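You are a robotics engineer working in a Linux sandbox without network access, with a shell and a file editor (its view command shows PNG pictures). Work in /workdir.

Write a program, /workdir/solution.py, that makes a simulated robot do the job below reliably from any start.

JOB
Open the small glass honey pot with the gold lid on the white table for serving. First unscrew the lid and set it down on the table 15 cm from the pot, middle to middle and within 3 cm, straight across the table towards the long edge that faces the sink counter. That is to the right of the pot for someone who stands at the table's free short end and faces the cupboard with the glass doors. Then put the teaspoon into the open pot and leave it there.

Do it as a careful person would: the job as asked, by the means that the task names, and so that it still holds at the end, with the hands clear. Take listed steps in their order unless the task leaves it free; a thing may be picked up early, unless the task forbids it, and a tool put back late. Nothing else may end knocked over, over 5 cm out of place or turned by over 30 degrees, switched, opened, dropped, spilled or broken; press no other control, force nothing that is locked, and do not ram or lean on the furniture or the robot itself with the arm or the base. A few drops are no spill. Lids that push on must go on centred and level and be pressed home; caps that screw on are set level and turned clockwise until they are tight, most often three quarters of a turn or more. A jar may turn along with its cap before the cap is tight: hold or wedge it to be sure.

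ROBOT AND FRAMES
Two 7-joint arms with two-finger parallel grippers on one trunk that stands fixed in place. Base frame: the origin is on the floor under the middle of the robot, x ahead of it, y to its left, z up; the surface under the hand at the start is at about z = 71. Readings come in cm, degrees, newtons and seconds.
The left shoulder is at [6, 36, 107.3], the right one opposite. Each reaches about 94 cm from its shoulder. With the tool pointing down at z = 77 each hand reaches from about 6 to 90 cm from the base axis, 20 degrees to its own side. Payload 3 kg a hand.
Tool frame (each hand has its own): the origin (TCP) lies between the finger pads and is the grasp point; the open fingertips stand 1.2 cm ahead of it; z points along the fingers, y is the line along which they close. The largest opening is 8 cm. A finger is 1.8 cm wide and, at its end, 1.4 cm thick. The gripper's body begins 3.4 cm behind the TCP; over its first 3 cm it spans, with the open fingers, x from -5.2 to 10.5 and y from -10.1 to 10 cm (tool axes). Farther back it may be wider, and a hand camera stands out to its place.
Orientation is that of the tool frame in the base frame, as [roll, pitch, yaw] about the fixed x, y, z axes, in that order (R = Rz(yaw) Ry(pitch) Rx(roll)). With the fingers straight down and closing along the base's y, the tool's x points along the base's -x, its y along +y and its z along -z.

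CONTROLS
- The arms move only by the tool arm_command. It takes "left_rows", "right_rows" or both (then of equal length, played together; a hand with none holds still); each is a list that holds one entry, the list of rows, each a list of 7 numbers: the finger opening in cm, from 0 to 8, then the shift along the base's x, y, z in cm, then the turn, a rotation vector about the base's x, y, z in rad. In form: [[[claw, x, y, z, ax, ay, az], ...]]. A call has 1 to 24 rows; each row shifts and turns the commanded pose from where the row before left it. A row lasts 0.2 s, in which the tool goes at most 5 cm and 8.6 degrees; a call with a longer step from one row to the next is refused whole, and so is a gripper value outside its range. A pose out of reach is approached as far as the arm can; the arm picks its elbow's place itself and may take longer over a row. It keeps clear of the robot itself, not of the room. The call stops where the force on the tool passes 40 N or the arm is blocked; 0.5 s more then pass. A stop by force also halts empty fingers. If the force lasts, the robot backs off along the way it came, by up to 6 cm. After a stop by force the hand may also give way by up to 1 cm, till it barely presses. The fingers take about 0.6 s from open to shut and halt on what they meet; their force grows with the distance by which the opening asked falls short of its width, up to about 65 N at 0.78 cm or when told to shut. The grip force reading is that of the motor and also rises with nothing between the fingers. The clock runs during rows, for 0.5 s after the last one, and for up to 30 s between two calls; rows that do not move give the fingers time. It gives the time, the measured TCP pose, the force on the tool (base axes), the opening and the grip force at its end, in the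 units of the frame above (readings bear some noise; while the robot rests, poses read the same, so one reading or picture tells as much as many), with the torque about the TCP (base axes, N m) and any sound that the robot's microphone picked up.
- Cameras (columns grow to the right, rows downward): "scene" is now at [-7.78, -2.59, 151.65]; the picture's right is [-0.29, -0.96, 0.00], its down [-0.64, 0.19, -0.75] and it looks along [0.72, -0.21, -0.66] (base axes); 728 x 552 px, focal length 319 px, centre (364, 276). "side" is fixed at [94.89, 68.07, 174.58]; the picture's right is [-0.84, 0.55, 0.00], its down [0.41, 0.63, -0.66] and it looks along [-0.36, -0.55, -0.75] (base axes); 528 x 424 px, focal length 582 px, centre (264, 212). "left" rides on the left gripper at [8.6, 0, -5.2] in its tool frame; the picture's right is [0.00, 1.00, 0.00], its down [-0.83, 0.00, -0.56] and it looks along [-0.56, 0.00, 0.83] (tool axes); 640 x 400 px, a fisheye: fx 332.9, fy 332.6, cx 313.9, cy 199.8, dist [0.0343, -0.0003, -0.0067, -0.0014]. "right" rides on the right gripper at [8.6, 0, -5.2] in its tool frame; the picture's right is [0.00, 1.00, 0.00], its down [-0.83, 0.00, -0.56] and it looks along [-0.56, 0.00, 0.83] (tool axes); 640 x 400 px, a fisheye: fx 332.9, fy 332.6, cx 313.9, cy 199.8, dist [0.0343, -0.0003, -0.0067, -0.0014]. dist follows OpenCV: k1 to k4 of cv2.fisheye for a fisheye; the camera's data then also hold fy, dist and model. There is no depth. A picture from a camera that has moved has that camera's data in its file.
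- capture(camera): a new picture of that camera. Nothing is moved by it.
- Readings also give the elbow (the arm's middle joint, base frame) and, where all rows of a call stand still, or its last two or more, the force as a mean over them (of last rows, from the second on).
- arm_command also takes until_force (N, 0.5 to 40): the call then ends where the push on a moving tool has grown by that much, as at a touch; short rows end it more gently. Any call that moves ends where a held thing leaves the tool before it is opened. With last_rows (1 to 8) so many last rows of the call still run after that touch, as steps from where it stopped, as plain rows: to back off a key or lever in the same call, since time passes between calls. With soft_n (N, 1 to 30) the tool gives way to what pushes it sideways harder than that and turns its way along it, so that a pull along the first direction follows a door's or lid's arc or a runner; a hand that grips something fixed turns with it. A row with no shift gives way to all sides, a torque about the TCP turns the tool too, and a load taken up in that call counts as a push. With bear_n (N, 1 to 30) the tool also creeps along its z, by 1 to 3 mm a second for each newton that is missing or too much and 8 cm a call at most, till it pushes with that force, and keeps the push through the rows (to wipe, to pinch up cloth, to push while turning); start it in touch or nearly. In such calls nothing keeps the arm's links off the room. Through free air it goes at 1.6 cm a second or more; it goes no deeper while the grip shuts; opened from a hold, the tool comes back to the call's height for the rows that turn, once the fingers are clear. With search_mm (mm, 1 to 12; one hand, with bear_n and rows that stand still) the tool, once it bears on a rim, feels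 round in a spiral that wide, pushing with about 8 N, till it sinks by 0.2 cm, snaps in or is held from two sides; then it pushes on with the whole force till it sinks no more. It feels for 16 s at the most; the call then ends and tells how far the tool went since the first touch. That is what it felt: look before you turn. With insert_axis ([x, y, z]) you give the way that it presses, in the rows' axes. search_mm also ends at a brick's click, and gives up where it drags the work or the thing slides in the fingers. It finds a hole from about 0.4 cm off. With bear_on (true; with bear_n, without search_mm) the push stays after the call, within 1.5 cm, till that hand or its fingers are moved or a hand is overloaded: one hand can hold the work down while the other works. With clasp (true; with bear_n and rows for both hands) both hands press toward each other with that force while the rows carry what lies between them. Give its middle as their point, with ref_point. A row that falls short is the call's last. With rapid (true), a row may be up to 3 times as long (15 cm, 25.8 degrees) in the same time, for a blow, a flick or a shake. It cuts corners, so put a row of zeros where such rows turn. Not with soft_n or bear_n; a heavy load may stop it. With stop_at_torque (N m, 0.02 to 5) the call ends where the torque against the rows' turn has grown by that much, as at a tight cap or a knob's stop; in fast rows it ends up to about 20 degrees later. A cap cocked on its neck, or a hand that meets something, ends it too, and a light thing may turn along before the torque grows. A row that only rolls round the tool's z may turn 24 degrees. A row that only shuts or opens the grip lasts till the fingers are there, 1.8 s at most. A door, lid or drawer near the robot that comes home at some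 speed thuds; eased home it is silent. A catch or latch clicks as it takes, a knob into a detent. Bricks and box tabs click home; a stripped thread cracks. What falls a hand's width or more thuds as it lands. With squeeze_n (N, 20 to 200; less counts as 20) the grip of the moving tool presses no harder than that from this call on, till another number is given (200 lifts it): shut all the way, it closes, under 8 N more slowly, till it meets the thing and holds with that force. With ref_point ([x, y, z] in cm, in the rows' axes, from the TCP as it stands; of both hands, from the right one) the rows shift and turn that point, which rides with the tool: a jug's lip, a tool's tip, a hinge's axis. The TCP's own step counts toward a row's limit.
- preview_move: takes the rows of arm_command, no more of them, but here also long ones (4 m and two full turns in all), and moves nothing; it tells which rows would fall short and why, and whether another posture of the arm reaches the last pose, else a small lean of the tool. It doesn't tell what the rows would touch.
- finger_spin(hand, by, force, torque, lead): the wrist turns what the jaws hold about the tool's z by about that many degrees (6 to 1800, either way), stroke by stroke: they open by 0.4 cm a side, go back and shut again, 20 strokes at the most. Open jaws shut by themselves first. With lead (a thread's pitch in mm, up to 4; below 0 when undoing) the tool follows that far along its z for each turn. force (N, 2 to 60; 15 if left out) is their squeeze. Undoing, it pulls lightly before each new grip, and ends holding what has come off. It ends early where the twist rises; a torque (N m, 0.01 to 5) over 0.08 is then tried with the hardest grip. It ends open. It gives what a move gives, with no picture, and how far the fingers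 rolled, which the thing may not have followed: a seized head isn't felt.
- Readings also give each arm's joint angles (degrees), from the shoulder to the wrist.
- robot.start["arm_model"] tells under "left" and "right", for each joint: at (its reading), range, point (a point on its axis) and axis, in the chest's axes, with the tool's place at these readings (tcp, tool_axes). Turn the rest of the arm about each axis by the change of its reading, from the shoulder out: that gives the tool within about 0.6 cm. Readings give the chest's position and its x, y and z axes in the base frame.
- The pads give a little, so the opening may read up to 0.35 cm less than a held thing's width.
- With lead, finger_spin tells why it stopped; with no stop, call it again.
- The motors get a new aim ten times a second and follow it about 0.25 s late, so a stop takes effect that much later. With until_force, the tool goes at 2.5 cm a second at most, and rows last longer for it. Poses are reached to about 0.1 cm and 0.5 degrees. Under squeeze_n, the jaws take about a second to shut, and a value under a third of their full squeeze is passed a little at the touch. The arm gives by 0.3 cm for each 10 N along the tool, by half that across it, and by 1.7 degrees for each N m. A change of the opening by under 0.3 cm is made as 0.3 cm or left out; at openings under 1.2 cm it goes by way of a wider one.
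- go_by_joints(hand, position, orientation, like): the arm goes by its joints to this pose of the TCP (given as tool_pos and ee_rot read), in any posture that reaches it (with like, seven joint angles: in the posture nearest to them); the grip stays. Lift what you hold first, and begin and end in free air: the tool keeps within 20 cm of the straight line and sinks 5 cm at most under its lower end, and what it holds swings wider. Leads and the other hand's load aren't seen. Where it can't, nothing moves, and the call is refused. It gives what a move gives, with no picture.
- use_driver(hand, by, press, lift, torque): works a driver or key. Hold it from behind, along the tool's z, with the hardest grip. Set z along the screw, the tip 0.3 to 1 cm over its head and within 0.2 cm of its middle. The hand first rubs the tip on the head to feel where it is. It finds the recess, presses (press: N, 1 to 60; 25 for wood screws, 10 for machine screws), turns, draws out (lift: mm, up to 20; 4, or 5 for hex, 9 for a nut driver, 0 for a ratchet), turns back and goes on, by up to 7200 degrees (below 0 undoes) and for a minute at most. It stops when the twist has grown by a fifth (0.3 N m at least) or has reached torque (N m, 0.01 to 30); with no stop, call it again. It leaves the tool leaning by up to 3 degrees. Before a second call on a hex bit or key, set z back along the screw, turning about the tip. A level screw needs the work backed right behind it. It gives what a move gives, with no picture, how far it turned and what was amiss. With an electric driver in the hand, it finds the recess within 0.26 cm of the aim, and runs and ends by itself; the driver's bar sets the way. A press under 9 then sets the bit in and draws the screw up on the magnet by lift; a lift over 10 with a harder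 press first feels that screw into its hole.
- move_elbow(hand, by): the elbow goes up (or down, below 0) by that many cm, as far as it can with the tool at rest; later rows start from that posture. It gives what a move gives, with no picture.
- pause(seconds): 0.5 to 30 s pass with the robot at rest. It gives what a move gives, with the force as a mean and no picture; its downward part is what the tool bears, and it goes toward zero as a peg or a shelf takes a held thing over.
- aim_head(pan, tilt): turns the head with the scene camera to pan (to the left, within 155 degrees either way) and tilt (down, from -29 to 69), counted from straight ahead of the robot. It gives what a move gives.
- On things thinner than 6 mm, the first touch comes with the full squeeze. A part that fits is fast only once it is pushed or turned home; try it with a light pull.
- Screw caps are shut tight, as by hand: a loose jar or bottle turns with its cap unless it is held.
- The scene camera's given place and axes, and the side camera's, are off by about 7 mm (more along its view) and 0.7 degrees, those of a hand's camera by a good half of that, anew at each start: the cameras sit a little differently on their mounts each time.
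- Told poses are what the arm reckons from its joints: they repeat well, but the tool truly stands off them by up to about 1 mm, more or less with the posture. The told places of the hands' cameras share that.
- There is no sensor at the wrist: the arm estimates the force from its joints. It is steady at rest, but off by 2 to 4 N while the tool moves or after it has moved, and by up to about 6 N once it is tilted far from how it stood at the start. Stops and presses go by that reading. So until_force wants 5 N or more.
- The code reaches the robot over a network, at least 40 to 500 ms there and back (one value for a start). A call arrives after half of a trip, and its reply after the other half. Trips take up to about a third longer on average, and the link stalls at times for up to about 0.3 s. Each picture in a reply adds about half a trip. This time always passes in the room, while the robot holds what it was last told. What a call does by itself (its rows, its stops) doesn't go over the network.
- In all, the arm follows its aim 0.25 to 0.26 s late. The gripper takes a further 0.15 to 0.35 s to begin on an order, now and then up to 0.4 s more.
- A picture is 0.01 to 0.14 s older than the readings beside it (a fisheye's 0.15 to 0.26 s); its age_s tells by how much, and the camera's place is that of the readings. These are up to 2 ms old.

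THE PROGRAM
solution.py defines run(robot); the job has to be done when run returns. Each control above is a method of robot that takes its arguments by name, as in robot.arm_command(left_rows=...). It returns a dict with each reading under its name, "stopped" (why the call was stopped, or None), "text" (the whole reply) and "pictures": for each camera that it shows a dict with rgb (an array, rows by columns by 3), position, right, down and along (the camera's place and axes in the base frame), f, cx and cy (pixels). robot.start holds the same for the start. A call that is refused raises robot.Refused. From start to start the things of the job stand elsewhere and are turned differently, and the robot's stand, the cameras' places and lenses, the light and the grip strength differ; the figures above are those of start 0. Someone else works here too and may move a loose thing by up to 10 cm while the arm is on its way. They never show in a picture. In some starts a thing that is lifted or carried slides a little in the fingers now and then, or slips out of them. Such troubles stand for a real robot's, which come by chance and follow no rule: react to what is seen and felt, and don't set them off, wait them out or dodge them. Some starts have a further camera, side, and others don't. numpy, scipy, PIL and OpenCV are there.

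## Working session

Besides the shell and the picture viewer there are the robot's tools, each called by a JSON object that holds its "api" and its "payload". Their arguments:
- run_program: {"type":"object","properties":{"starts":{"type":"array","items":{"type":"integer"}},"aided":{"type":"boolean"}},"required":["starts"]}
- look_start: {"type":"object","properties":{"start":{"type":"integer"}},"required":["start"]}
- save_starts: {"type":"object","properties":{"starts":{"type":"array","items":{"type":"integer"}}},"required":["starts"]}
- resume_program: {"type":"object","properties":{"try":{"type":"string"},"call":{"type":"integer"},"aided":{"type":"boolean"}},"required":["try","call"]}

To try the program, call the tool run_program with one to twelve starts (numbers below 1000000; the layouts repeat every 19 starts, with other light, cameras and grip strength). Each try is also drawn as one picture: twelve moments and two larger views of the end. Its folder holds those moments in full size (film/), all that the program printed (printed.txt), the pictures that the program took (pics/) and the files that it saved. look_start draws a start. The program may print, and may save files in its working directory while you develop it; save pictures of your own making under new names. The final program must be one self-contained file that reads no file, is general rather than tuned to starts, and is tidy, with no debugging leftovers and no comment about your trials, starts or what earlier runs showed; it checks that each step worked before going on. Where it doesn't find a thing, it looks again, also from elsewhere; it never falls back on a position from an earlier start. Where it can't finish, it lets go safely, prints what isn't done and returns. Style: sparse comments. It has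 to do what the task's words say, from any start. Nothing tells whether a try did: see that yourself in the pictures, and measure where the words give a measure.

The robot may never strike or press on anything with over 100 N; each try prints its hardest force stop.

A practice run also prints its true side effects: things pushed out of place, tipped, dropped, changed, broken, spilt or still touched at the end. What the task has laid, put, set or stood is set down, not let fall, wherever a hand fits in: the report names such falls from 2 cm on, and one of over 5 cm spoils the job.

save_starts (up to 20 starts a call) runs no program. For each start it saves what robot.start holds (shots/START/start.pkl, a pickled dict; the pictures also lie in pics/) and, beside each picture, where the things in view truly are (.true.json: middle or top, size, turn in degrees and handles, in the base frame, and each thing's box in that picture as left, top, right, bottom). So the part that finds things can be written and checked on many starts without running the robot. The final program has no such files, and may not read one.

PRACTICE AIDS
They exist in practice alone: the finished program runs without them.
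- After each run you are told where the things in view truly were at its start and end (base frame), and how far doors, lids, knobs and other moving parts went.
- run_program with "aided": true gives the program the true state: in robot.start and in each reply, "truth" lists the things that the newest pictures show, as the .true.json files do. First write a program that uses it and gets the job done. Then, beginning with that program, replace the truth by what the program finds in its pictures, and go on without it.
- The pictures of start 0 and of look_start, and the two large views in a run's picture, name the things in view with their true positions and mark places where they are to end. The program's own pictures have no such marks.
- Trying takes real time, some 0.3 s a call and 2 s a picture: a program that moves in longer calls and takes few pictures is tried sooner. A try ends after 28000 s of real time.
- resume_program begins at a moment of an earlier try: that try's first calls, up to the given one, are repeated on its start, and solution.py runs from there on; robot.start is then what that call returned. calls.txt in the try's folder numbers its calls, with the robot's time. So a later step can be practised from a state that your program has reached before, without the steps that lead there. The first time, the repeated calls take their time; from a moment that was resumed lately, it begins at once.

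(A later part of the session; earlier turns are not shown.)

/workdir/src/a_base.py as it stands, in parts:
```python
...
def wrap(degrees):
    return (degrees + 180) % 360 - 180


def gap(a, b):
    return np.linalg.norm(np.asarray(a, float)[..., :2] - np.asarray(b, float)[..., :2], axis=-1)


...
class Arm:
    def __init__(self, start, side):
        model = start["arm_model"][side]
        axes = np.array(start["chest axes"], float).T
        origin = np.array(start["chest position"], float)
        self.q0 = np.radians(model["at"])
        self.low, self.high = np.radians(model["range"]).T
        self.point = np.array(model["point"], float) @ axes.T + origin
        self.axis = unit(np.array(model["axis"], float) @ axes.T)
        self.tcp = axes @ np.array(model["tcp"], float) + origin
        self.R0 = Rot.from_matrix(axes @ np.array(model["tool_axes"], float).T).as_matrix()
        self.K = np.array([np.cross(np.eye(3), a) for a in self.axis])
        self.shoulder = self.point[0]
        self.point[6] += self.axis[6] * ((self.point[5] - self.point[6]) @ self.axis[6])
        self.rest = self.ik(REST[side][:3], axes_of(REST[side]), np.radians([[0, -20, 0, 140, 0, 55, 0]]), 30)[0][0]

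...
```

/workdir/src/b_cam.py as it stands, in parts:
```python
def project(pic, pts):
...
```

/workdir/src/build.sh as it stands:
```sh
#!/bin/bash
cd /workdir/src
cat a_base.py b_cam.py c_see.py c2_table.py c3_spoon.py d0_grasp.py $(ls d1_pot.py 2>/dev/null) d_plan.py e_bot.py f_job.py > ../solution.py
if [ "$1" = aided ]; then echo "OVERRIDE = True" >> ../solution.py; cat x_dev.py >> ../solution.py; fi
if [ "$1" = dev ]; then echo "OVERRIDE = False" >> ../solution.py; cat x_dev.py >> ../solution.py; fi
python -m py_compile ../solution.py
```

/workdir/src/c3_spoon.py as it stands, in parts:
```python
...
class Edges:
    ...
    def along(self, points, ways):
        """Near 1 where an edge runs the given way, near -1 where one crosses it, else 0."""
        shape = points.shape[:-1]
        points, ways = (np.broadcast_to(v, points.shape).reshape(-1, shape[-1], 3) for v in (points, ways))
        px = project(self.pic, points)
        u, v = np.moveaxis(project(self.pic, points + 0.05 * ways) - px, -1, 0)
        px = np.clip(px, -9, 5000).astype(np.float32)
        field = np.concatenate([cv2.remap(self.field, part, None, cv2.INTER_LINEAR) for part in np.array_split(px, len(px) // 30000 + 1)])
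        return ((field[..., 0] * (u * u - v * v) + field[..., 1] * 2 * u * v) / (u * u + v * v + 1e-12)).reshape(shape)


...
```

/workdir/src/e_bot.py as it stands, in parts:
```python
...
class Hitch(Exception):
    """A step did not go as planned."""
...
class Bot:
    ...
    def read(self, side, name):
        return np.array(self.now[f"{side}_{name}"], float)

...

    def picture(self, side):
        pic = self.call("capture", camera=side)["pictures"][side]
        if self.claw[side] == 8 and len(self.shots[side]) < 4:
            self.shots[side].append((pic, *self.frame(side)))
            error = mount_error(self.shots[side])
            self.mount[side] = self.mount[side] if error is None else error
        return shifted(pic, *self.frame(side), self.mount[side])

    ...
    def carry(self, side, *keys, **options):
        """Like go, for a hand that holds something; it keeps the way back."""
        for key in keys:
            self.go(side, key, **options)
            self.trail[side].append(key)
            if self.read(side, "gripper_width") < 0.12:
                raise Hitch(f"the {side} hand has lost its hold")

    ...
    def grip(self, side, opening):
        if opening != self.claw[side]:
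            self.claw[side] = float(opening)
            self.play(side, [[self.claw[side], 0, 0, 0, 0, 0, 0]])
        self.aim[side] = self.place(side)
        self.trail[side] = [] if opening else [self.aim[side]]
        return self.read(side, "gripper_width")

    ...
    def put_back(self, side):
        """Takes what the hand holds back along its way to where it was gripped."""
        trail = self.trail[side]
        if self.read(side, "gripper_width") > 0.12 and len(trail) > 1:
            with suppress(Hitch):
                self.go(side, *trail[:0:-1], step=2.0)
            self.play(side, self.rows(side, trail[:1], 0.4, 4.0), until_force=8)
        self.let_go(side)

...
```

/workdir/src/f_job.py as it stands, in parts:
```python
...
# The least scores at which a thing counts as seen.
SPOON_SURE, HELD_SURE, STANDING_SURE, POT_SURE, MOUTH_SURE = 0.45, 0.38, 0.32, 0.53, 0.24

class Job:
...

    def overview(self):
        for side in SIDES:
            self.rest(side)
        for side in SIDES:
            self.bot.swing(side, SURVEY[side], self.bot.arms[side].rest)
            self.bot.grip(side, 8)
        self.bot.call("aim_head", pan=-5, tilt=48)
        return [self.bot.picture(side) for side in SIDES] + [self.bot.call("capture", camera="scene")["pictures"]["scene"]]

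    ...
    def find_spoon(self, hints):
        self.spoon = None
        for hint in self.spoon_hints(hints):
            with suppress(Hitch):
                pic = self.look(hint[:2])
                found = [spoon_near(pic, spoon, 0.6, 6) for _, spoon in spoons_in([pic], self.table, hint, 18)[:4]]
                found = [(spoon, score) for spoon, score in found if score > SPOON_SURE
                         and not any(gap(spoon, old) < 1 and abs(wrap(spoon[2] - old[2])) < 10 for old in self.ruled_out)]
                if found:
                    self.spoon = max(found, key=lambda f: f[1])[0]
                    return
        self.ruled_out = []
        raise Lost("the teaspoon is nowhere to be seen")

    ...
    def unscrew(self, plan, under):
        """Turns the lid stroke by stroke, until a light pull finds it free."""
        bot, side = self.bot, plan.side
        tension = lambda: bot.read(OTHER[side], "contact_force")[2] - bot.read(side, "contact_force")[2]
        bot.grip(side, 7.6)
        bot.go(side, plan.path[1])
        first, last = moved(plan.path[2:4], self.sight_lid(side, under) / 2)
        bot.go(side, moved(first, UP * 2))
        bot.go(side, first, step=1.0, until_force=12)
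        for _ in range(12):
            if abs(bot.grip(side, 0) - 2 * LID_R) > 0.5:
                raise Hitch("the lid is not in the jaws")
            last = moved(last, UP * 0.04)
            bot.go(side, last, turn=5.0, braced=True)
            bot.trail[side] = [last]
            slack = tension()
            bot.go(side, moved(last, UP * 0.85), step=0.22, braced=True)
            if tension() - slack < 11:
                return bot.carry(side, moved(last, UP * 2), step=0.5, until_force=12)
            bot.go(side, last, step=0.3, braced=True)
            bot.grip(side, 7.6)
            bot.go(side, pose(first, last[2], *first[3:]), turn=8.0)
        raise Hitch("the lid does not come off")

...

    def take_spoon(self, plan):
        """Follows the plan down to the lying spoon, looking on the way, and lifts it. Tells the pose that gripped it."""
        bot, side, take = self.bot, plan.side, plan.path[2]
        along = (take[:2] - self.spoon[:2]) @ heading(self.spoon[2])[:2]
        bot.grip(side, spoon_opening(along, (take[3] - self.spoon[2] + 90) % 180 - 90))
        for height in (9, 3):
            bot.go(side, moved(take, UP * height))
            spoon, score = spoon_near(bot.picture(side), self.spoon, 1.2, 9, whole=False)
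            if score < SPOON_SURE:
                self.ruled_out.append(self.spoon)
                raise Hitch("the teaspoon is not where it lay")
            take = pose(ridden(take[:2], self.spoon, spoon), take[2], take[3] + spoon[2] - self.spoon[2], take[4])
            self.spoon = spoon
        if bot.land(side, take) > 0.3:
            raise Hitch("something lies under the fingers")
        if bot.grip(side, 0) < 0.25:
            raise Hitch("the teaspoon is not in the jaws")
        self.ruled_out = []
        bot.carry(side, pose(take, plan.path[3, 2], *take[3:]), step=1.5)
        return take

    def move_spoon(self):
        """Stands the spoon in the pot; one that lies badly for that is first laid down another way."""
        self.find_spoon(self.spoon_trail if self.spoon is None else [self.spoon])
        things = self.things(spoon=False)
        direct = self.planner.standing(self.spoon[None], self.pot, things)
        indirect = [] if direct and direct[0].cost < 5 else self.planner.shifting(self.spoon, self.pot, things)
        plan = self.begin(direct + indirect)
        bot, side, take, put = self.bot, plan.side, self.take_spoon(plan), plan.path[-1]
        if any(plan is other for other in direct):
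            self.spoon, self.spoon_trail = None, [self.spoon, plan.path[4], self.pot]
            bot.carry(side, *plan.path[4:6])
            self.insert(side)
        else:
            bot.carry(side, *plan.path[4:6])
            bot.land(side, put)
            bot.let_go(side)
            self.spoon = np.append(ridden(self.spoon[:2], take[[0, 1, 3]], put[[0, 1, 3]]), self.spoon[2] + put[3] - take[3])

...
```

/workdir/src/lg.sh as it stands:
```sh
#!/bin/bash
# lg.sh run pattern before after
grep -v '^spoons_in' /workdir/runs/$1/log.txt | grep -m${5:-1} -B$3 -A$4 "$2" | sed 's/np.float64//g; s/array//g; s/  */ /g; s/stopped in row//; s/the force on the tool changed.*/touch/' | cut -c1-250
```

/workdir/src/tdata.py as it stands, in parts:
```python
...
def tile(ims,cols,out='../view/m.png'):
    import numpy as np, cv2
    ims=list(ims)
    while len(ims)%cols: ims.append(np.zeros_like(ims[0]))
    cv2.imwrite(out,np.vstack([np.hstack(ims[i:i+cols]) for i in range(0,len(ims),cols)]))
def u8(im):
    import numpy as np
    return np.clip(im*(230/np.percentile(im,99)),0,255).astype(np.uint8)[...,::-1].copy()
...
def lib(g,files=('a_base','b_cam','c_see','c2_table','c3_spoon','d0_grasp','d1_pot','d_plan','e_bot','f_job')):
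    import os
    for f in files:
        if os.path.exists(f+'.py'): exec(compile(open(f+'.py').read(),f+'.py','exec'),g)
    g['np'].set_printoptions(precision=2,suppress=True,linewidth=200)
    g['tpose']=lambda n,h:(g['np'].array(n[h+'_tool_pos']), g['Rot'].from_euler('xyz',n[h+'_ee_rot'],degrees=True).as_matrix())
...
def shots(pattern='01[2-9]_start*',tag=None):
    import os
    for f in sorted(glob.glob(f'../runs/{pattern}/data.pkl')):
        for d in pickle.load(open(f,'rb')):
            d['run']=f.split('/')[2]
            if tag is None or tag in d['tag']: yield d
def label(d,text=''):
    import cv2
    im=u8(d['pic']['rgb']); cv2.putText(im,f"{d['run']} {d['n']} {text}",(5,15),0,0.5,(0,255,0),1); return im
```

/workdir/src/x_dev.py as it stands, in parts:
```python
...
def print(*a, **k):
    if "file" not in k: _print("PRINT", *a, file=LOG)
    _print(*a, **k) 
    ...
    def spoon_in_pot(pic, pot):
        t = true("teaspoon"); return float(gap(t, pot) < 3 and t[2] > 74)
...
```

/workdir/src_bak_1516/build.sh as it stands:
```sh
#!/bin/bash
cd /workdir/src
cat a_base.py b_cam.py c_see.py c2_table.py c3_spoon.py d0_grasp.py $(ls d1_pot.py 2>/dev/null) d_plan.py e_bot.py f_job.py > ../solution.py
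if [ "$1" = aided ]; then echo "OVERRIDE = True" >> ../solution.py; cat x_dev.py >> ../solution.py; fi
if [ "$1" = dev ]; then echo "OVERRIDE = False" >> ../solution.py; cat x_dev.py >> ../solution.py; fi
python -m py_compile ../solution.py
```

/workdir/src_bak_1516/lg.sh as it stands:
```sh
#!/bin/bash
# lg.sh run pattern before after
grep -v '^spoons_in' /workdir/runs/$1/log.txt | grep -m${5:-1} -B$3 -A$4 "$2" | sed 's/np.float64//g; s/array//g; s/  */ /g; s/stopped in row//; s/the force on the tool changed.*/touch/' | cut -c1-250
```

```bash
cd /workdir/src; cat > ed.py <<'EOF'
def sub(f, a, b, n=1):
    s=open(f).read(); assert s.count(a)==n, (f,a,s.count(a)); open(f,'w').write(s.replace(a,b))
EOF
python - <<'EOF'
from ed import sub
sub('e_bot.py','''    def picture(self, side):''','''    def holds(self, side):
        return self.read(side, "gripper_width") > 0.06

    def picture(self, side):''')
sub('e_bot.py','if self.read(side, "gripper_width") < 0.12:','if not self.holds(side):')
sub('e_bot.py','if self.read(side, "gripper_width") > 0.12 and len(trail) > 1:','if self.holds(side) and len(trail) > 1:')
sub('f_job.py','SPOON_SURE, HELD_SURE, STANDING_SURE, POT_SURE, MOUTH_SURE = 0.45, 0.38, 0.32, 0.53, 0.24','SPOON_SURE, STILL_SURE, HELD_SURE, STANDING_SURE, POT_SURE, MOUTH_SURE = 0.48, 0.36, 0.38, 0.32, 0.53, 0.24')
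sub('f_job.py','''                found = [(spoon, score) for spoon, score in found if score > SPOON_SURE
                         and not any(gap(spoon, old) < 1 and abs(wrap(spoon[2] - old[2])) < 10 for old in self.ruled_out)]
                if found:
                    self.spoon = max(found, key=lambda f: f[1])[0]
                    return
''','''                found = [(score - 0.1 * sum(gap(spoon, old) < 2 for old in self.ruled_out), spoon) for spoon, score in found]
                score, spoon = max(found, key=lambda f: f[0], default=(0, None))
                if score > SPOON_SURE:
                    self.spoon = spoon
                    return
''')
sub('f_job.py','''            if score < SPOON_SURE:
                self.ruled''','''            if score < STILL_SURE:
                self.ruled''')
sub('f_job.py','''    def take_spoon(self, plan):
        """Follows the plan down to the lying spoon, looking on the way, and lifts it. Tells the pose that gripped it."""''','''    def take_spoon(self, plan, flat):
        """Follows the plan down to the lying spoon, looking on the way, and lifts it. Tells the pose that gripped it.
        flat: it must not roll onto its side in the jaws."""''')
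sub('f_job.py','''        if bot.grip(side, 0) < 0.25:
            raise Hitch("the teaspoon is not in the jaws")''','''        if bot.grip(side, 0) < 0.4 * flat or not bot.holds(side):
            raise Hitch("the teaspoon is not in the jaws as it should be")''')
sub('f_job.py','''        bot, side, take, put = self.bot, plan.side, self.take_spoon(plan), plan.path[-1]
        if any(plan is other for other in direct):
''','''        to_pot = any(plan is other for other in direct)
        bot, side, take, put = self.bot, plan.side, self.take_spoon(plan, to_pot), plan.path[-1]
        if to_pot:
''')
sub('f_job.py','slack < 11','slack < 10')
EOF
./build.sh dev; grep -h "^spoon_held\|^pot_near\|^spoon_in_pot" ../runs/014_*/log.txt | sed 's/np.float64//g; s/np.float32//g; s/array//g; s/  */ /g; s/[()]//g' | cut -c1-130 | grep -v "^pot_near.*, 0\.[6-9]"
```

```text
spoon_held 0.4s -> [0.65, 2.75], 0.535806085230426
pot_near 0.1s -> [85.35, 5.68], 0.4689594505747553, [ 85.6, 5.6, 75.8, -135. , 0. ]
spoon_in_pot 0.1s -> 0.2630598182394574, [ 87. , 5.4, 78.2, -168. , 79. ]
spoon_in_pot 0.1s -> 0.7038640441341637, [ 87. , 5.4, 78.2, -168. , 79. ]
spoon_held 0.4s -> [0. , 0.5], 0.6366979906926096
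pot_near 0.1s -> [75.1, -5.5], 0.461163572326199, [ 74.9, -5.4, 75.8, -134. , 0. ]
spoon_in_pot 0.1s -> 0.46662807787886057, [74.8, -7. , 78.2, 84. , 79. ]
pot_near 0.3s -> [74.96, 23.96], 0.5927861739665842, [ 75. , 24. , 75.8, -135. , 0. ]
spoon_held 0.4s -> [0.2, 2. ], 0.5162410060074432
pot_near 0.1s -> [75.24, 7.48], 0.504006073707254, [ 75.1, 7.5, 75.8, -135. , 0. ]
spoon_in_pot 0.1s -> 0.5099753017997859, [ 76.1, 8.8, 78.2, -141. , 80. ]
spoon_held 0.4s -> [0.15, 2.75], 0.6055322030224402
pot_near 0.1s -> [72.1 , -3.82], 0.4288826565476167, [ 72.1, -3.7, 75.8, -135. , 0. ]
spoon_in_pot 0.1s -> 0.3402482493781502, [71.6, -5. , 78.1, 59. , 77. ]
spoon_held 0.4s -> [-0.05, 2.75], 0.5136440433338313
pot_near 0.1s -> [70.58, -0.2 ], 0.3990169114914932, [ 70.7, -0.2, 75.8, -135. , 0. ]
spoon_in_pot 0.1s -> 0.4705766603164194, [ 70.6, 1.3, 78.2, -87. , 78. ]
pot_near 0.3s -> [90.73, 16.39], 0.5349436771940018, [ 90.4, 16.5, 75.8, -135. , 0. ]
spoon_held 0.3s -> [0. , 1.25], 0.6924620375551178
pot_near 0.1s -> [90.48, 16.09], 0.46103226004948616, [ 90.4, 16.5, 75.8, -135. , 0. ]
spoon_in_pot 0.1s -> 0.476974355517233, [ 91. , 15.1, 78.2, 116. , 79. ]
spoon_held 0.4s -> [-0.7, 0.5], 0.7362926372040901
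pot_near 0.1s -> [65.12, 1.79], 0.4290616788751495, [ 65.1, 1.8, 75.8, -90. , 0. ]
spoon_in_pot 0.1s -> 0.20346399890499298, [65.1, 0.3, 78.2, 91. , 78. ]
spoon_in_pot 0.1s -> 0.6077497322716623, [65.1, 0.3, 78.2, 91. , 78. ]
spoon_held 0.4s -> [-0.95, 3.5 ], 0.7009823046368505
pot_near 0.1s -> [61.88, -1.44], 0.44375527382997554, [ 62. , -1.3, 75.8, -90. , 0. ]
spoon_in_pot 0.1s -> 0.7398924879342961, [ 62.5, 0.2, 78.2, -104. , 79. ]
spoon_held 0.3s -> [ 0.15, -1. ], 0.48744981322974484
pot_near 0.1s -> [53.12, 3.56], 0.34970977172771067, [ 52.7, 4. , 75.8, -135. , 0. ]
spoon_in_pot 0.1s -> 0.3245280462780363, [ 51.9, 5.4, 78.2, -61. , 79. ]
spoon_held 0.4s -> [0.15, 0.5 ], 0.6433442424687137
pot_near 0.1s -> [ 74.25, -12.02], 0.4786605438951097, [ 74.4, -12. , 75.8, -132. , 0. ]
pot_near 0.2s -> [ 74.45, -11.92], 0.5887815379517934, [ 74.4, -12. , 75.8, -132. , 0. ]
spoon_in_pot 0.1s -> 0.4070985403124707, [ 74.6, -13.4, 78.2, 89. , 78. ]
```

{"api": "run_program", "payload": {"starts": [12,13,14,31,32,33,29,35,36,24,25,43], "aided": true}}

```text
start 12: the program ran to its end; ended at 355 s after 209 calls; force stops 0; side effects: none; picture: runs/015_start12/film.png
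truly, at the start (base frame, cm): honey jar middle [74.9, 24.1, 75.8], turned -135.0 degrees; lid middle [74.9, 24.1, 80.2], turned -135.0 degrees; work table top [122.7, -42.8, 71.0], turned -135.0 degrees; teaspoon middle [87.7, 18.8, 71.7], turned -58.0 degrees; honey jar top [74.9, 24.1, 71.4], turned -135.0 degrees
truly, at the end (base frame, cm): honey jar middle [75.1, 24.0, 75.8], turned -135.0 degrees; lid middle [64.3, 13.4, 71.7], turned 168.0 degrees; work table top [122.7, -42.8, 71.0], turned -135.0 degrees; teaspoon middle [74.4, 22.7, 78.2], turned 66.0 degrees; honey jar top [75.1, 24.0, 71.4], turned -135.0 degrees
Done.

start 13: the program ran to its end; ended at 294 s after 175 calls; force stops 0; side effects: none; picture: runs/015_start13/film.png
truly, at the start (base frame, cm): honey jar middle [75.0, 7.6, 75.8], turned -135.0 degrees; lid middle [75.0, 7.6, 80.2], turned -135.0 degrees; work table top [122.7, -42.8, 71.0], turned -135.0 degrees; teaspoon middle [85.7, 26.0, 71.7], turned -108.0 degrees; honey jar top [75.0, 7.6, 71.4], turned -135.0 degrees; plastic cup middle [81.5, -30.5, 76.0], turned -135.0 degrees; plastic cup middle [87.1, -22.0, 76.0], turned -95.0 degrees
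truly, at the end (base frame, cm): honey jar middle [75.1, 7.6, 75.8], turned -135.0 degrees; lid middle [64.5, -3.4, 71.7], turned -142.0 degrees; work table top [122.7, -42.8, 71.0], turned -135.0 degrees; teaspoon middle [75.1, 9.1, 78.2], turned -83.0 degrees; honey jar top [75.1, 7.6, 71.4], turned -135.0 degrees
Done.

start 14: the program ran to its end; ended at 316 s after 155 calls; force stops 0; side effects: none; picture: runs/015_start14/film.png
truly, at the start (base frame, cm): honey jar middle [72.1, -3.7, 75.8], turned -135.0 degrees; lid middle [72.1, -3.7, 80.2], turned -135.0 degrees; teaspoon middle [82.7, 1.6, 71.7], turned 125.0 degrees; honey jar top [72.1, -3.7, 71.4], turned -135.0 degrees
truly, at the end (base frame, cm): honey jar middle [72.1, -3.7, 75.8], turned -135.0 degrees; lid middle [61.5, -14.2, 71.7], turned 106.0 degrees; work table top [122.7, -42.8, 71.0], turned -135.0 degrees; teaspoon middle [72.1, -5.2, 78.2], turned 63.0 degrees; honey jar top [72.1, -3.7, 71.4], turned -135.0 degrees
Done.

start 31: the program ran to its end; ended at 341 s after 205 calls; force stops 0; side effects: none; picture: runs/015_start31/film.png
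truly, at the start (base frame, cm): honey jar middle [74.9, 24.1, 75.8], turned -135.0 degrees; lid middle [74.9, 24.1, 80.2], turned -135.0 degrees; work table top [122.7, -42.8, 71.0], turned -135.0 degrees; teaspoon middle [87.7, 18.8, 71.7], turned -58.0 degrees; honey jar top [74.9, 24.1, 71.4], turned -135.0 degrees
truly, at the end (base frame, cm): honey jar middle [75.1, 24.0, 75.8], turned -135.0 degrees; lid middle [64.2, 13.2, 71.7], turned 167.0 degrees; work table top [122.7, -42.8, 71.0], turned -135.0 degrees; teaspoon middle [74.5, 22.6, 78.2], turned 69.0 degrees; honey jar top [75.1, 24.0, 71.4], turned -135.0 degrees
Looking again: the teaspoon is not where it lay
Done.

start 32: the program ran to its end; ended at 290 s after 181 calls; force stops 0; side effects: none; picture: runs/015_start32/film.png
truly, at the start (base frame, cm): honey jar middle [75.0, 7.6, 75.8], turned -135.0 degrees; lid middle [75.0, 7.6, 80.2], turned -135.0 degrees; work table top [122.7, -42.8, 71.0], turned -135.0 degrees; teaspoon middle [85.7, 26.0, 71.7], turned -108.0 degrees; honey jar top [75.0, 7.6, 71.4], turned -135.0 degrees; plastic cup middle [81.5, -30.5, 76.0], turned -135.0 degrees; plastic cup middle [87.1, -22.0, 76.0], turned -95.0 degrees; jug lid middle [100.6, -35.5, 88.2], turned -35.0 degrees
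truly, at the end (base frame, cm): honey jar middle [75.0, 7.5, 75.8], turned -135.0 degrees; lid middle [64.6, -3.1, 71.7], turned -132.0 degrees; work table top [122.7, -42.8, 71.0], turned -135.0 degrees; teaspoon middle [75.2, 9.1, 78.2], turned -92.0 degrees; honey jar top [75.0, 7.5, 71.4], turned -135.0 degrees
Done.

start 33: the program ran to its end; ended at 376 s after 218 calls; force stops 0; side effects: none; picture: runs/015_start33/film.png
truly, at the start (base frame, cm): honey jar middle [72.1, -3.7, 75.8], turned -135.0 degrees; lid middle [72.1, -3.7, 80.2], turned -135.0 degrees; teaspoon middle [82.7, 1.6, 71.7], turned 125.0 degrees; honey jar top [72.1, -3.7, 71.4], turned -135.0 degrees
truly, at the end (base frame, cm): honey jar middle [72.1, -3.7, 75.8], turned -135.0 degrees; lid middle [61.8, -14.2, 71.7], turned 105.0 degrees; work table top [122.7, -42.8, 71.0], turned -135.0 degrees; teaspoon middle [71.6, -5.1, 78.2], turned 77.0 degrees; honey jar top [72.1, -3.7, 71.4], turned -135.0 degrees
Looking again: the teaspoon is not where it lay
Done.

start 29: the program ran to its end; ended at 392 s after 230 calls; force stops 1, the hardest at 40 N; side effects: none; picture: runs/015_start29/film.png
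truly, at the start (base frame, cm): honey jar middle [85.5, 5.7, 75.8], turned -135.0 degrees; lid middle [85.5, 5.7, 80.2], turned -135.0 degrees; work table top [126.2, -46.3, 71.0], turned -135.0 degrees; teaspoon middle [89.4, -6.4, 71.7], turned 172.0 degrees; honey jar top [85.5, 5.7, 71.4], turned -135.0 degrees
truly, at the end (base frame, cm): honey jar middle [85.5, 5.8, 75.8], turned -135.0 degrees; lid middle [74.8, -4.9, 71.7], turned 165.0 degrees; work table top [126.2, -46.3, 71.0], turned -135.0 degrees; teaspoon middle [87.1, 5.8, 78.3], turned -177.0 degrees; honey jar top [85.5, 5.8, 71.4], turned -135.0 degrees
Looking again: stopped in row 5 (left hand): the force on the tool passed its limit at 40 N (the readings are from after the stop); the commanded pose is now the measured one
Looking again: the teaspoon is not where it lay
Done.

start 35: the program ran to its end; ended at 350 s after 171 calls; force stops 0; side effects: none; picture: runs/015_start35/film.png
truly, at the start (base frame, cm): honey jar middle [90.4, 16.4, 75.8], turned -135.0 degrees; lid middle [90.4, 16.4, 80.2], turned -135.0 degrees; teaspoon middle [70.4, 11.4, 71.7], turned 76.0 degrees; honey jar top [90.4, 16.4, 71.4], turned -135.0 degrees
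truly, at the end (base frame, cm): honey jar middle [90.5, 16.4, 75.8], turned -136.0 degrees; lid middle [79.5, 5.9, 71.7], turned 101.0 degrees; work table top [122.7, -42.8, 71.0], turned -135.0 degrees; teaspoon middle [74.7, 3.0, 71.7], turned 92.0 degrees; honey jar top [90.5, 16.4, 71.4], turned -136.0 degrees
Looking again: stopped in row 1 (left hand): the held thing left the tool; the commanded pose is now the measured one
Looking again: stopped in row 6 (left hand): the held thing left the tool; the commanded pose is now the measured one
Done.

start 36: the program ran to its end; ended at 348 s after 215 calls; force stops 0; side effects: none; picture: runs/015_start36/film.png
truly, at the start (base frame, cm): honey jar middle [64.9, 1.7, 75.8], turned -90.0 degrees; lid middle [64.9, 1.7, 80.2], turned -90.0 degrees; teaspoon middle [76.7, 4.1, 71.7], turned 77.0 degrees; honey jar top [64.9, 1.7, 71.4], turned -90.0 degrees
truly, at the end (base frame, cm): honey jar middle [65.1, 1.1, 75.8], turned -86.0 degrees; lid middle [65.3, -13.9, 71.7], turned 161.0 degrees; work table top [122.0, -18.5, 71.0], turned -90.0 degrees; teaspoon middle [65.0, -0.4, 78.2], turned 86.0 degrees; honey jar top [65.1, 1.1, 71.4], turned -86.0 degrees
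Looking again: stopped in row 3 (right hand): the force on the tool changed by as much as was asked; the commanded pose now lies on the row's line, as far along as the tool got
Looking again: the teaspoon is not where it lay
Done.

start 24: the program ran to its end; ended at 212 s after 125 calls; force stops 0; side effects: none; picture: runs/015_start24/film.png
truly, at the start (base frame, cm): honey jar middle [85.8, 0.1, 75.8], turned -135.0 degrees; lid middle [85.8, 0.1, 80.2], turned -135.0 degrees; teaspoon middle [56.3, 9.2, 71.7], turned 48.0 degrees; honey jar top [85.8, 0.1, 71.4], turned -135.0 degrees
truly, at the end (base frame, cm): honey jar middle [85.9, 0.0, 75.8], turned -135.0 degrees; lid middle [75.0, -10.2, 71.7], turned 139.0 degrees; work table top [119.2, -39.2, 71.0], turned -135.0 degrees; teaspoon middle [86.3, -1.4, 78.2], turned 99.0 degrees; honey jar top [85.9, 0.0, 71.4], turned -135.0 degrees
Done.

start 25: the program ran to its end; ended at 280 s after 155 calls; force stops 0; side effects: none; picture: runs/015_start25/film.png
truly, at the start (base frame, cm): honey jar middle [73.7, 18.3, 75.8], turned -135.0 degrees; lid middle [73.7, 18.3, 80.2], turned -135.0 degrees; teaspoon middle [73.4, -5.1, 71.7], turned -26.0 degrees; honey jar top [73.7, 18.3, 71.4], turned -135.0 degrees
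truly, at the end (base frame, cm): honey jar middle [73.8, 18.2, 75.8], turned -135.0 degrees; lid middle [63.0, 8.2, 71.7], turned 163.0 degrees; work table top [126.2, -39.2, 71.0], turned -135.0 degrees; teaspoon middle [64.2, 4.1, 71.8], turned 171.0 degrees; honey jar top [73.8, 18.2, 71.4], turned -135.0 degrees
Looking again: stopped in row 8 (right hand): the held thing left the tool; the commanded pose is now the measured one
Done.

start 43: the program ran to its end; ended at 236 s after 129 calls; force stops 0; side effects: none; picture: runs/015_start43/film.png
truly, at the start (base frame, cm): honey jar middle [85.8, 0.1, 75.8], turned -135.0 degrees; lid middle [85.8, 0.1, 80.2], turned -135.0 degrees; work table top [119.2, -39.2, 71.0], turned -135.0 degrees; teaspoon middle [56.3, 9.2, 71.7], turned 48.0 degrees; honey jar top [85.8, 0.1, 71.4], turned -135.0 degrees; plastic cup middle [85.6, -34.7, 76.0], turned -135.0 degrees
truly, at the end (base frame, cm): honey jar middle [85.8, 0.0, 75.8], turned -135.0 degrees; lid middle [75.1, -10.4, 71.7], turned 135.0 degrees; work table top [119.2, -39.2, 71.0], turned -135.0 degrees; teaspoon middle [86.2, -1.5, 78.2], turned 109.0 degrees; honey jar top [85.8, 0.0, 71.4], turned -135.0 degrees
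Done.
```

```bash
cd /workdir/src; for r in 25 35; do echo == $r; grep "^spoon_in_pot\|^pot_near\|PRINT\|left the tool" ../runs/015_start$r/log.txt | sed 's/np.float64//g; s/np.float32//g; s/array//g; s/  */ /g; s/[()]//g' | cut -c1-170; done; echo; ./lg.sh 015_start29 "PRINT.*passed its" 22 8; echo; ./lg.sh 015_start36 "PRINT.*changed" 14 4
```

```text
== 25
pot_near 0.4s -> [73.58, 18.17], 0.7603812887673993, [ 73.8, 18.2, 75.8, -135. , 0. ]
pot_near 0.4s -> [73.68, 18.17], 0.6809673297425147, [ 73.8, 18.2, 75.8, -135. , 0. ]
 130 240s arm_c right n9 [ 66.72 -2.63 88.72 -56.59 -2.9 ] w 0.0 F [ 2.5 -0.8 -0.9] q [ 21. 38. 9. 92. -3. 51. -94.] STOP stopped in row 8 right hand: the held thing left
PRINT Looking again: stopped in row 8 right hand: the held thing left the tool; the commanded pose is now the measured one
pot_near 0.4s -> [73.68, 18.17], 0.6950579189418367, [ 73.8, 18.2, 75.8, -135. , 0. ]
spoon_in_pot 0.1s -> 0.10027575993558226, [ 64.2, 4.1, 71.8, 171. , 176. ]
spoon_in_pot 0.1s -> 0.1683590415861762, [ 64.2, 4.1, 71.8, 171. , 176. ]
spoon_in_pot 0.1s -> 0.30222516121698806, [ 64.2, 4.1, 71.8, 171. , 176. ]
spoon_in_pot 0.1s -> 0.32644343772163953, [ 64.2, 4.1, 71.8, 171. , 176. ]
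PRINT Done.
== 35
pot_near 0.5s -> [90.29, 16.23], 0.5650090623618911, [ 90.5, 16.4, 75.8, -136. , 0. ]
 106 219s arm_c left n1 [ 70.32 -18.69 74.64 -0.13 35.2 ] w 4.78 F [-1.5 -1.5 0.2] q [ 39. 78. 8. 48. -53. 37. -103.] STOP stopped in row 1 left hand: the held thing left
PRINT Looking again: stopped in row 1 left hand: the held thing left the tool; the commanded pose is now the measured one
pot_near 0.4s -> [90.29, 16.38], 0.5812877268184011, [ 90.5, 16.4, 75.8, -136. , 0. ]
pot_near 0.4s -> [90.69, 16.63], 0.7427132629251718, [ 90.5, 16.4, 75.8, -136. , 0. ]
 155 316s arm_c left n8 [76.62 10.81 86.6 92.09 3.7 ] w 0.0 F [ 0.1 0.6 -0.6] q [ 17. 51. 4. 71. -8. 59. -64.] STOP stopped in row 6 left hand: the held thing left the to
PRINT Looking again: stopped in row 6 left hand: the held thing left the tool; the commanded pose is now the measured one
pot_near 0.4s -> [90.84, 16.48], 0.6840229867635759, [ 90.5, 16.4, 75.8, -136. , 0. ]
spoon_in_pot 0.1s -> 0.23147458939349125, [74.7, 3. , 71.7, 92. , 0. ]
spoon_in_pot 0.1s -> 0.5227107188578872, [74.7, 3. , 71.7, 92. , 0. ]
PRINT Done.

 81 142s arm_c left n1 [ 85.52 5.92 76.49 -60.1 86.1 ] w 8.0 F [-1.6 1.6 -0.4] q [ 11. 80. 5. 52. 116. 55. 39.]
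 82 144s arm_c left n7 [ 80.99 13.74 77.01 -60. 86.1 ] w 8.0 F [-0.5 1.7 0.3] q [ 4. 67. 4. 77. 116. 64. 30.]
 83 146s arm_c left n7 [ 72.93 12.34 101.02 -59.98 86.04] w 8.0 F [-0.8 1.8 -0.4] q [ 3. 26. 7. 112. 117. 59. 36.]
 84 150s go_by left n [ 40.06 43.96 106. -179.8 0.2 ] w 8.0 F [0.7 1.8 0.4] q [ -6. -35. -6. 154. -4. 62. -10.]
 85 154s go_by left n [ 73.85 4.84 101.04 0.13 15.6 ] w 8.0 F [0.8 3. 0.4] q [ 28. 31. -3. 87. -7. 48. -150.]
 86 154s previ left n1 [ 
begin (0.0s) -> left cost 1.5 0 [[83.8, 5.5, 96.7, 0.0, 15.5]]
 87 156s arm_c left n3 [83.74 5.59 96.62 -0.27 15.3 ] w 8.0 F [1.3 0.9 0.9] q [ 23. 56. -1. 52. -6. 58. -155.]
 88 156s captu left
lid_in (0.0s) -> (([ 70.22, -13.95, 71.68]), ([ 69.9, -13.9, 71.7, 165. , 0. ]))
pot_near (0.3s) -> ((([85.56, 5.87]), (0.737876256974184)), ([ 85.5, 5.8, 75.8, -135. , 0. ]))
lid_carry (0.3s) -> [0.3, 0.3, 0.4]
 89 158s arm_c left n2 [83.75 5.53 98.65 -0.3 15.3 ] w 8.0 F [1.2 0.5 1.1] q [ 23. 55. -1. 50. -6. 61. -156.]
 90 160s arm_c left n4 [ 73.82 4.94 101. -0.3 15.5 ] w 8.0 F [0.9 0.6 0.8] q [ 28. 31. -3. 87. -7. 48. -150.]
 91 161s go_by left n [ 70.22 -13.97 100.96 -29.97 19.8 ] w 8.0 F [0.9 0.4 0.4] q [ 37. 43. 1. 70. -5. 48. -169.]
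 92 161s previ left n6 [ 
begin (0.0s) -> left cost 0.3 542 [[70.2, -13.9, 82.5, 330.0, 20.0], [70.2, -13.9, 72.5, 330.0, 20.0], [70.2, -13.9, 74.5, 330.0, 20.0], [74.9, -4.7, 74.5, 330.0, 20.0], [74.9, -4.7, 72.5, 330.0, 20.0]]
 93 163s arm_c left n7 [ 70.23 -13.97 82.66 330.1 20.4 ] w 8.0 F [1.2 1.2 1.2] q [ 38. 58. 1. 72. -6. 30. -167.]
 94 163s captu left
lid_in (0.0s) -> (([ 69.87, -13.89, 71.68]), ([ 69.9, -13.9, 71.7, 165. , 0. ]))
 95 165s arm_c left n3 [ 69.94 -13.94 75.02 330.1 19.9 ] w 8.0 F [1.3 1. 0.6] q [ 38. 67. 1. 66. -8. 27. -166.]
 96 167s arm_c left n5 [ 69.83 -13.85 72.51 330.03 20. ] w 8.0 F [ 1.5 -0.1 -0.6] q [ 37. 71. 1. 64. -8. 26. -166.] STOP  5 (left hand): the force on the tool passed its limit at 40 N (the readings are from after the 
PRINT Looking again:  5 (left hand): the force on the tool passed its limit at 40 N (the readings are from after the stop); the commanded pose is now the measured one
 97 168s arm_c left n2 [ 69.86 -13.87 74.48 330.03 20. ] w 8.0 F [ 1.2 1. -0.2] q [ 37. 68. 1. 66. -8. 26. -166.]
 98 170s arm_c left n7 [ 69.75 -13.75 100.93 330. 19.7 ] w 8.0 F [0.7 1.7 0.7] q [ 36. 42. 4. 72. -8. 47. -168.]
 99 175s go_by left n [ 73.79 5.75 101.01 180. -10.3 ] w 8.0 F [0.5 1.1 0.5] q [27. 33. -2. 83. -4. 55. 27.]
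 100 175s previ left n1 [
begin (0.0s) -> left cost 2.5 20 [[75.0, 5.9, 100.5, 180.0, -10.5]]
 101 176s arm_c left n1 [ 74.92 5.89 100.49 180. -10.8 ] w 8.0 F [0. 1.6 0.7] q [26. 35. -2. 81. -4. 55. 26.]
 102 176s captu left
lid_in (0.0s) -> (None, ([ 69.9, -13.9, 71.7, 165. , 0. ]))

 43 65s arm_c right n1 [ 65.08 1.26 81.05 -15. -24.8 ] w 7.62 F [ 0.2 1. -0.3] q [ 32. 58. -6. 65. 22. 77. -146.]
 44 68s arm_c right n8 [ 64.89 1.1 80.88 -75.42 -25.1 ] w 7.62 F [1. 1.6 0.3] q [ 36. 45. -8. 93. 46. 45. -109.]
 45 69s arm_c right n1 [ 64.91 1.1 80.88 -75.5 -25. ] w 5.8 F [3.8 1.3 0.4] q [ 36. 45. -8. 93. 46. 45. -109.]
 46 72s arm_c right n13 [ 65.11 1.25 80.97 -15.26 -24.9 ] w 5.8 F [ 5. 2.7 -2.3] q [ 31. 58. -5. 65. 21. 77. -146.]
 47 74s arm_c right n4 [ 65.06 1.16 81.32 -15.27 -24.7 ] w 5.8 F [ 8.7 1.5 -12.2] q [ 31. 58. -5. 66. 21. 77. -146.]
pull 16.9
 48 75s arm_c right n3 [ 65.13 1.25 80.96 -15.16 -25. ] w 5.8 F [ 5.5 1.7 -3.2] q [ 31. 58. -5. 65. 21. 77. -146.]
 49 77s arm_c right n1 [ 65.16 1.34 80.93 -15.12 -24.9 ] w 7.59 F [ 0.5 -0.3 -0.1] q [ 31. 59. -5. 64. 21. 77. -146.]
 50 79s arm_c right n8 [ 64.87 1.09 81.05 -75.56 -25.4 ] w 7.59 F [-0.7 1. -0.2] q [ 34. 45. -7. 94. 45. 44. -108.]
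 51 81s arm_c right n1 [ 64.89 1.02 81.04 -75.57 -25.2 ] w 5.77 F [ 3.7 1.7 -0.8] q [ 34. 45. -7. 94. 45. 44. -108.]
 52 84s arm_c right n13 [ 65.13 1.31 81.11 -15.38 -24.8 ] w 5.77 F [ 8. 1.3 -0.7] q [ 30. 58. -4. 66. 20. 76. -145.]
 53 87s arm_c right n4 [ 64.97 1.42 82.03 -14.93 -24.8 ] w 5.71 F [0.1 2.3 1. ] q [ 30. 57. -3. 66. 20. 77. -145.]
pull -2.4
 54 88s arm_c right n3 [ 64.97 1.19 82.3 -15.14 -24.9 ] w 5.71 F [ 0.8 1.7 -2.3] q [ 30. 56. -3. 66. 20. 77. -145.] STOP  3 (right hand): touch
PRINT Looking again:  3 (right hand): touch
 55 89s arm_c right n1 [ 64.96 1.31 82.31 -15.2 -25.3 ] w 7.53 F [-0.1 0.3 -0.5] q [ 30. 57. -3. 65. 20. 78. -145.]
 56 90s arm_c right n2 [ 64.96 1.32 84.33 -15.2 -25.3 ] w 7.53 F [ 0.6 -0.5 -0.6] q [ 30. 55. -3. 66. 20. 79. -144.]
 57 92s arm_c right n5 [ 64.95 1.23 101.01 -15.2 -25.2 ] w 7.53 F [ 1. 0.5 -0.8] q [ 28. 46. -1. 58. 17. 96. -139.]
 58 96s go_by right n [ 39.99 -44. 106. -180.3 -0.1 ] w 7.53 F [-0.2 1.3 0.3] q [ -6. -36. -6. 154. -4. 61. -9.]
```

```bash
cd /workdir/src; cat > t18.py <<'EOF'
from tdata import *
import sys
lib(globals())
A=[]
for d in shots(sys.argv[1]):
    j,l,s=d['truth']['honey jar'],d['truth']['lid'],d['truth']['teaspoon']
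    if j is None or s is None or gap(j,l)<5 or not ('review' in d['tag'] or 'views_of_pot' in d['tag']): continue
    sc=spoon_in_pot(d['pic'],j[:2]); inn=gap(s,j)<3 and s[2]>75
    A.append((sc,inn,d))
print('in ',np.sort([a[0] for a in A if a[1]])); print('out',np.sort([a[0] for a in A if not a[1]]))
B=sorted([a for a in A if not a[1]],key=lambda a:-a[0])[:6]
tile([label(d,f'{sc:.2f}') for sc,_,d in B],3)
EOF
python t18.py '01[2-9]_start*'
```

```text
in  [0.23 0.27 0.29 0.3  0.3  0.31 0.31 0.32 0.32 0.32 0.32 0.33 0.33 0.34 0.37 0.38 0.4  0.42 0.45 0.45 0.45 0.46 0.47 0.5  0.52 0.53 0.54 0.56 0.57 0.57 0.63 0.64 0.7  0.71 0.77]
out [-0.   -0.   -0.   -0.   -0.   -0.   -0.   -0.   -0.   -0.   -0.   -0.   -0.   -0.   -0.   -0.   -0.   -0.   -0.   -0.   -0.   -0.   -0.   -0.   -0.    0.01  0.02  0.02  0.03  0.05  0.05  0.06  0.06
  0.07  0.08  0.08  0.09  0.09  0.09  0.09  0.1   0.11  0.12  0.12  0.12  0.12  0.13  0.15  0.15  0.15  0.15  0.16  0.16  0.16  0.17  0.18  0.18  0.18  0.18  0.18  0.19  0.19  0.2   0.2   0.2   0.2
  0.2   0.2   0.21  0.21  0.21  0.21  0.21  0.21  0.22  0.22  0.22  0.24  0.24  0.24  0.24  0.24  0.25  0.25  0.25  0.26  0.26  0.27  0.27  0.27  0.28  0.28  0.29  0.3   0.3   0.31  0.31  0.32  0.32
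  0.32  0.33  0.34  0.34  0.35  0.35  0.39  0.39  0.39  0.39  0.4   0.42  0.42  0.43  0.43  0.47  0.48  0.48  0.49  0.52  0.52  0.53  0.55  0.56  0.57  0.59  0.62  0.67]
```

View /workdir/view/m.png

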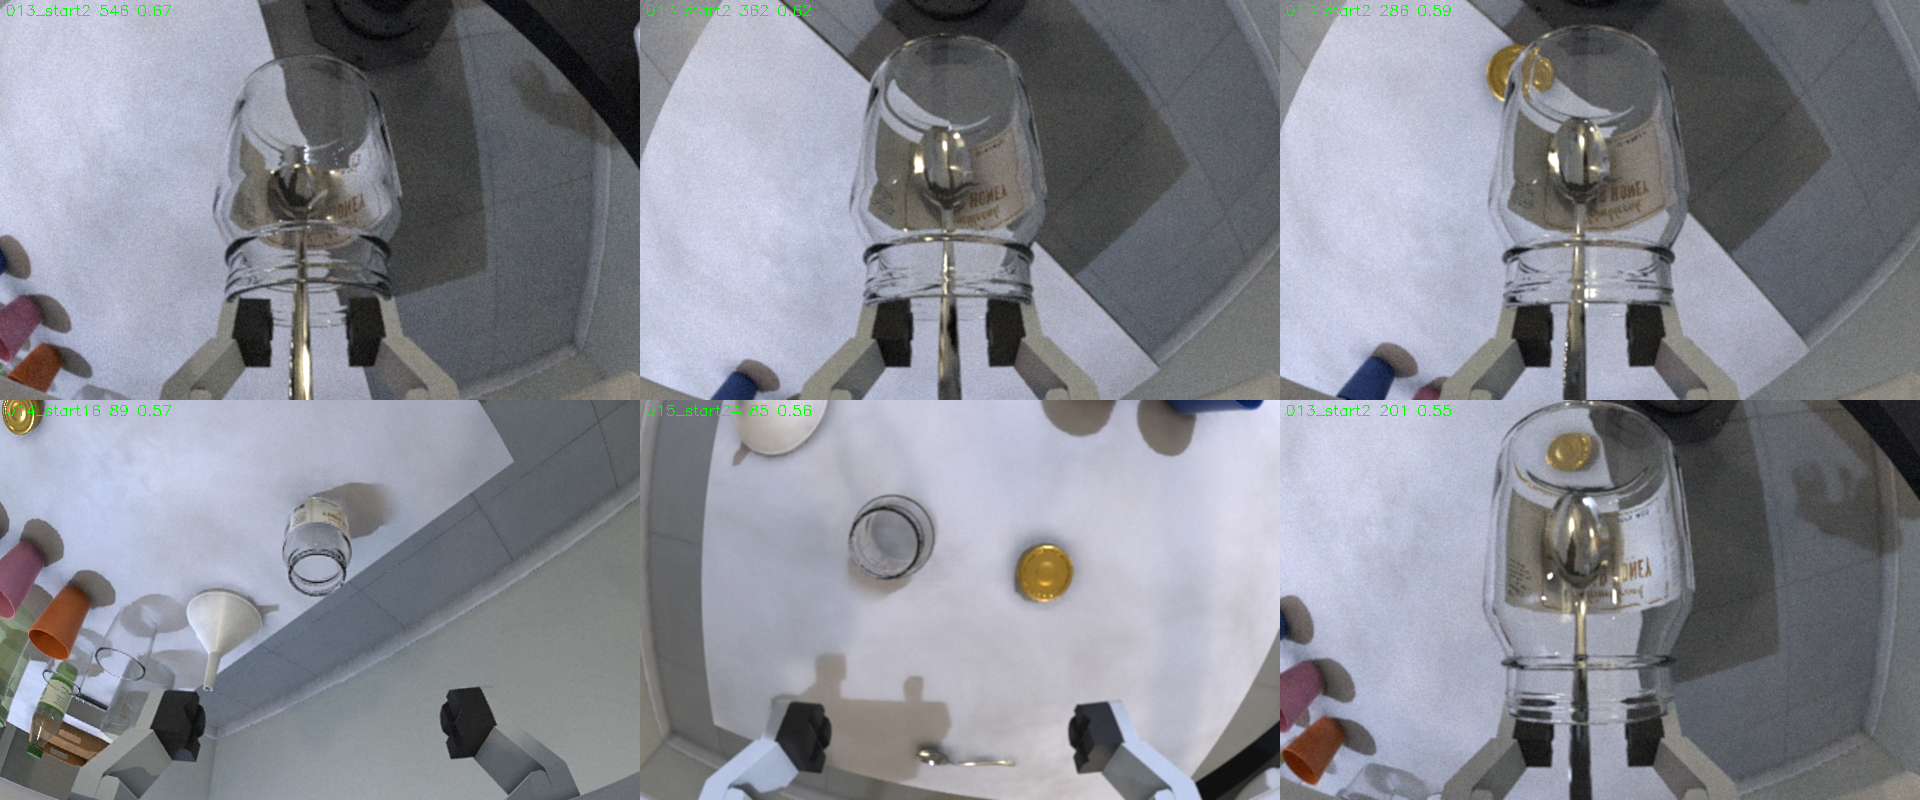

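```bash
cd /workdir/src; cat > t19.py <<'EOF'
from tdata import *
import sys,pickle
lib(globals())
A=[]
for d in shots('01[2-9]_start*'):
    j,l,s=d['truth']['honey jar'],d['truth']['lid'],d['truth']['teaspoon']
    if d['run'] in ('013_start2','013_start9') and d['n']>130: continue
    if j is None or s is None or gap(j,l)<5 or not ('review' in d['tag'] or 'views_of_pot' in d['tag']) or 'overview' in d['tag']: continue
    if gap(d['pic']['position'],j)>26: continue
    d['in']=bool(gap(s,j)<3 and s[2]>75); A.append(d)
pickle.dump(A,open('/tmp/inpot.pkl','wb'))
def crop(d):
    c=project(d['pic'],np.append(d['truth']['honey jar'][:2],79)).astype(int)
    im=cv2.getRectSubPix(u8(d['pic']['rgb']),(160,160),(float(c[0]),float(c[1])))
    im=cv2.resize(im,(240,240)); cv2.putText(im,f"{d['run'][1:].replace('_start',' ')} {spoon_in_pot(d['pic'],d['truth']['honey jar'][:2]):.2f}",(5,15),0,0.5,(0,128,0),1); return im
P=[d for d in A if d['in']]; print(len(P),len(A)-len(P))
tile([crop(d) for d in P[:40]],8)
EOF
python t19.py
```

```text
35 98
```

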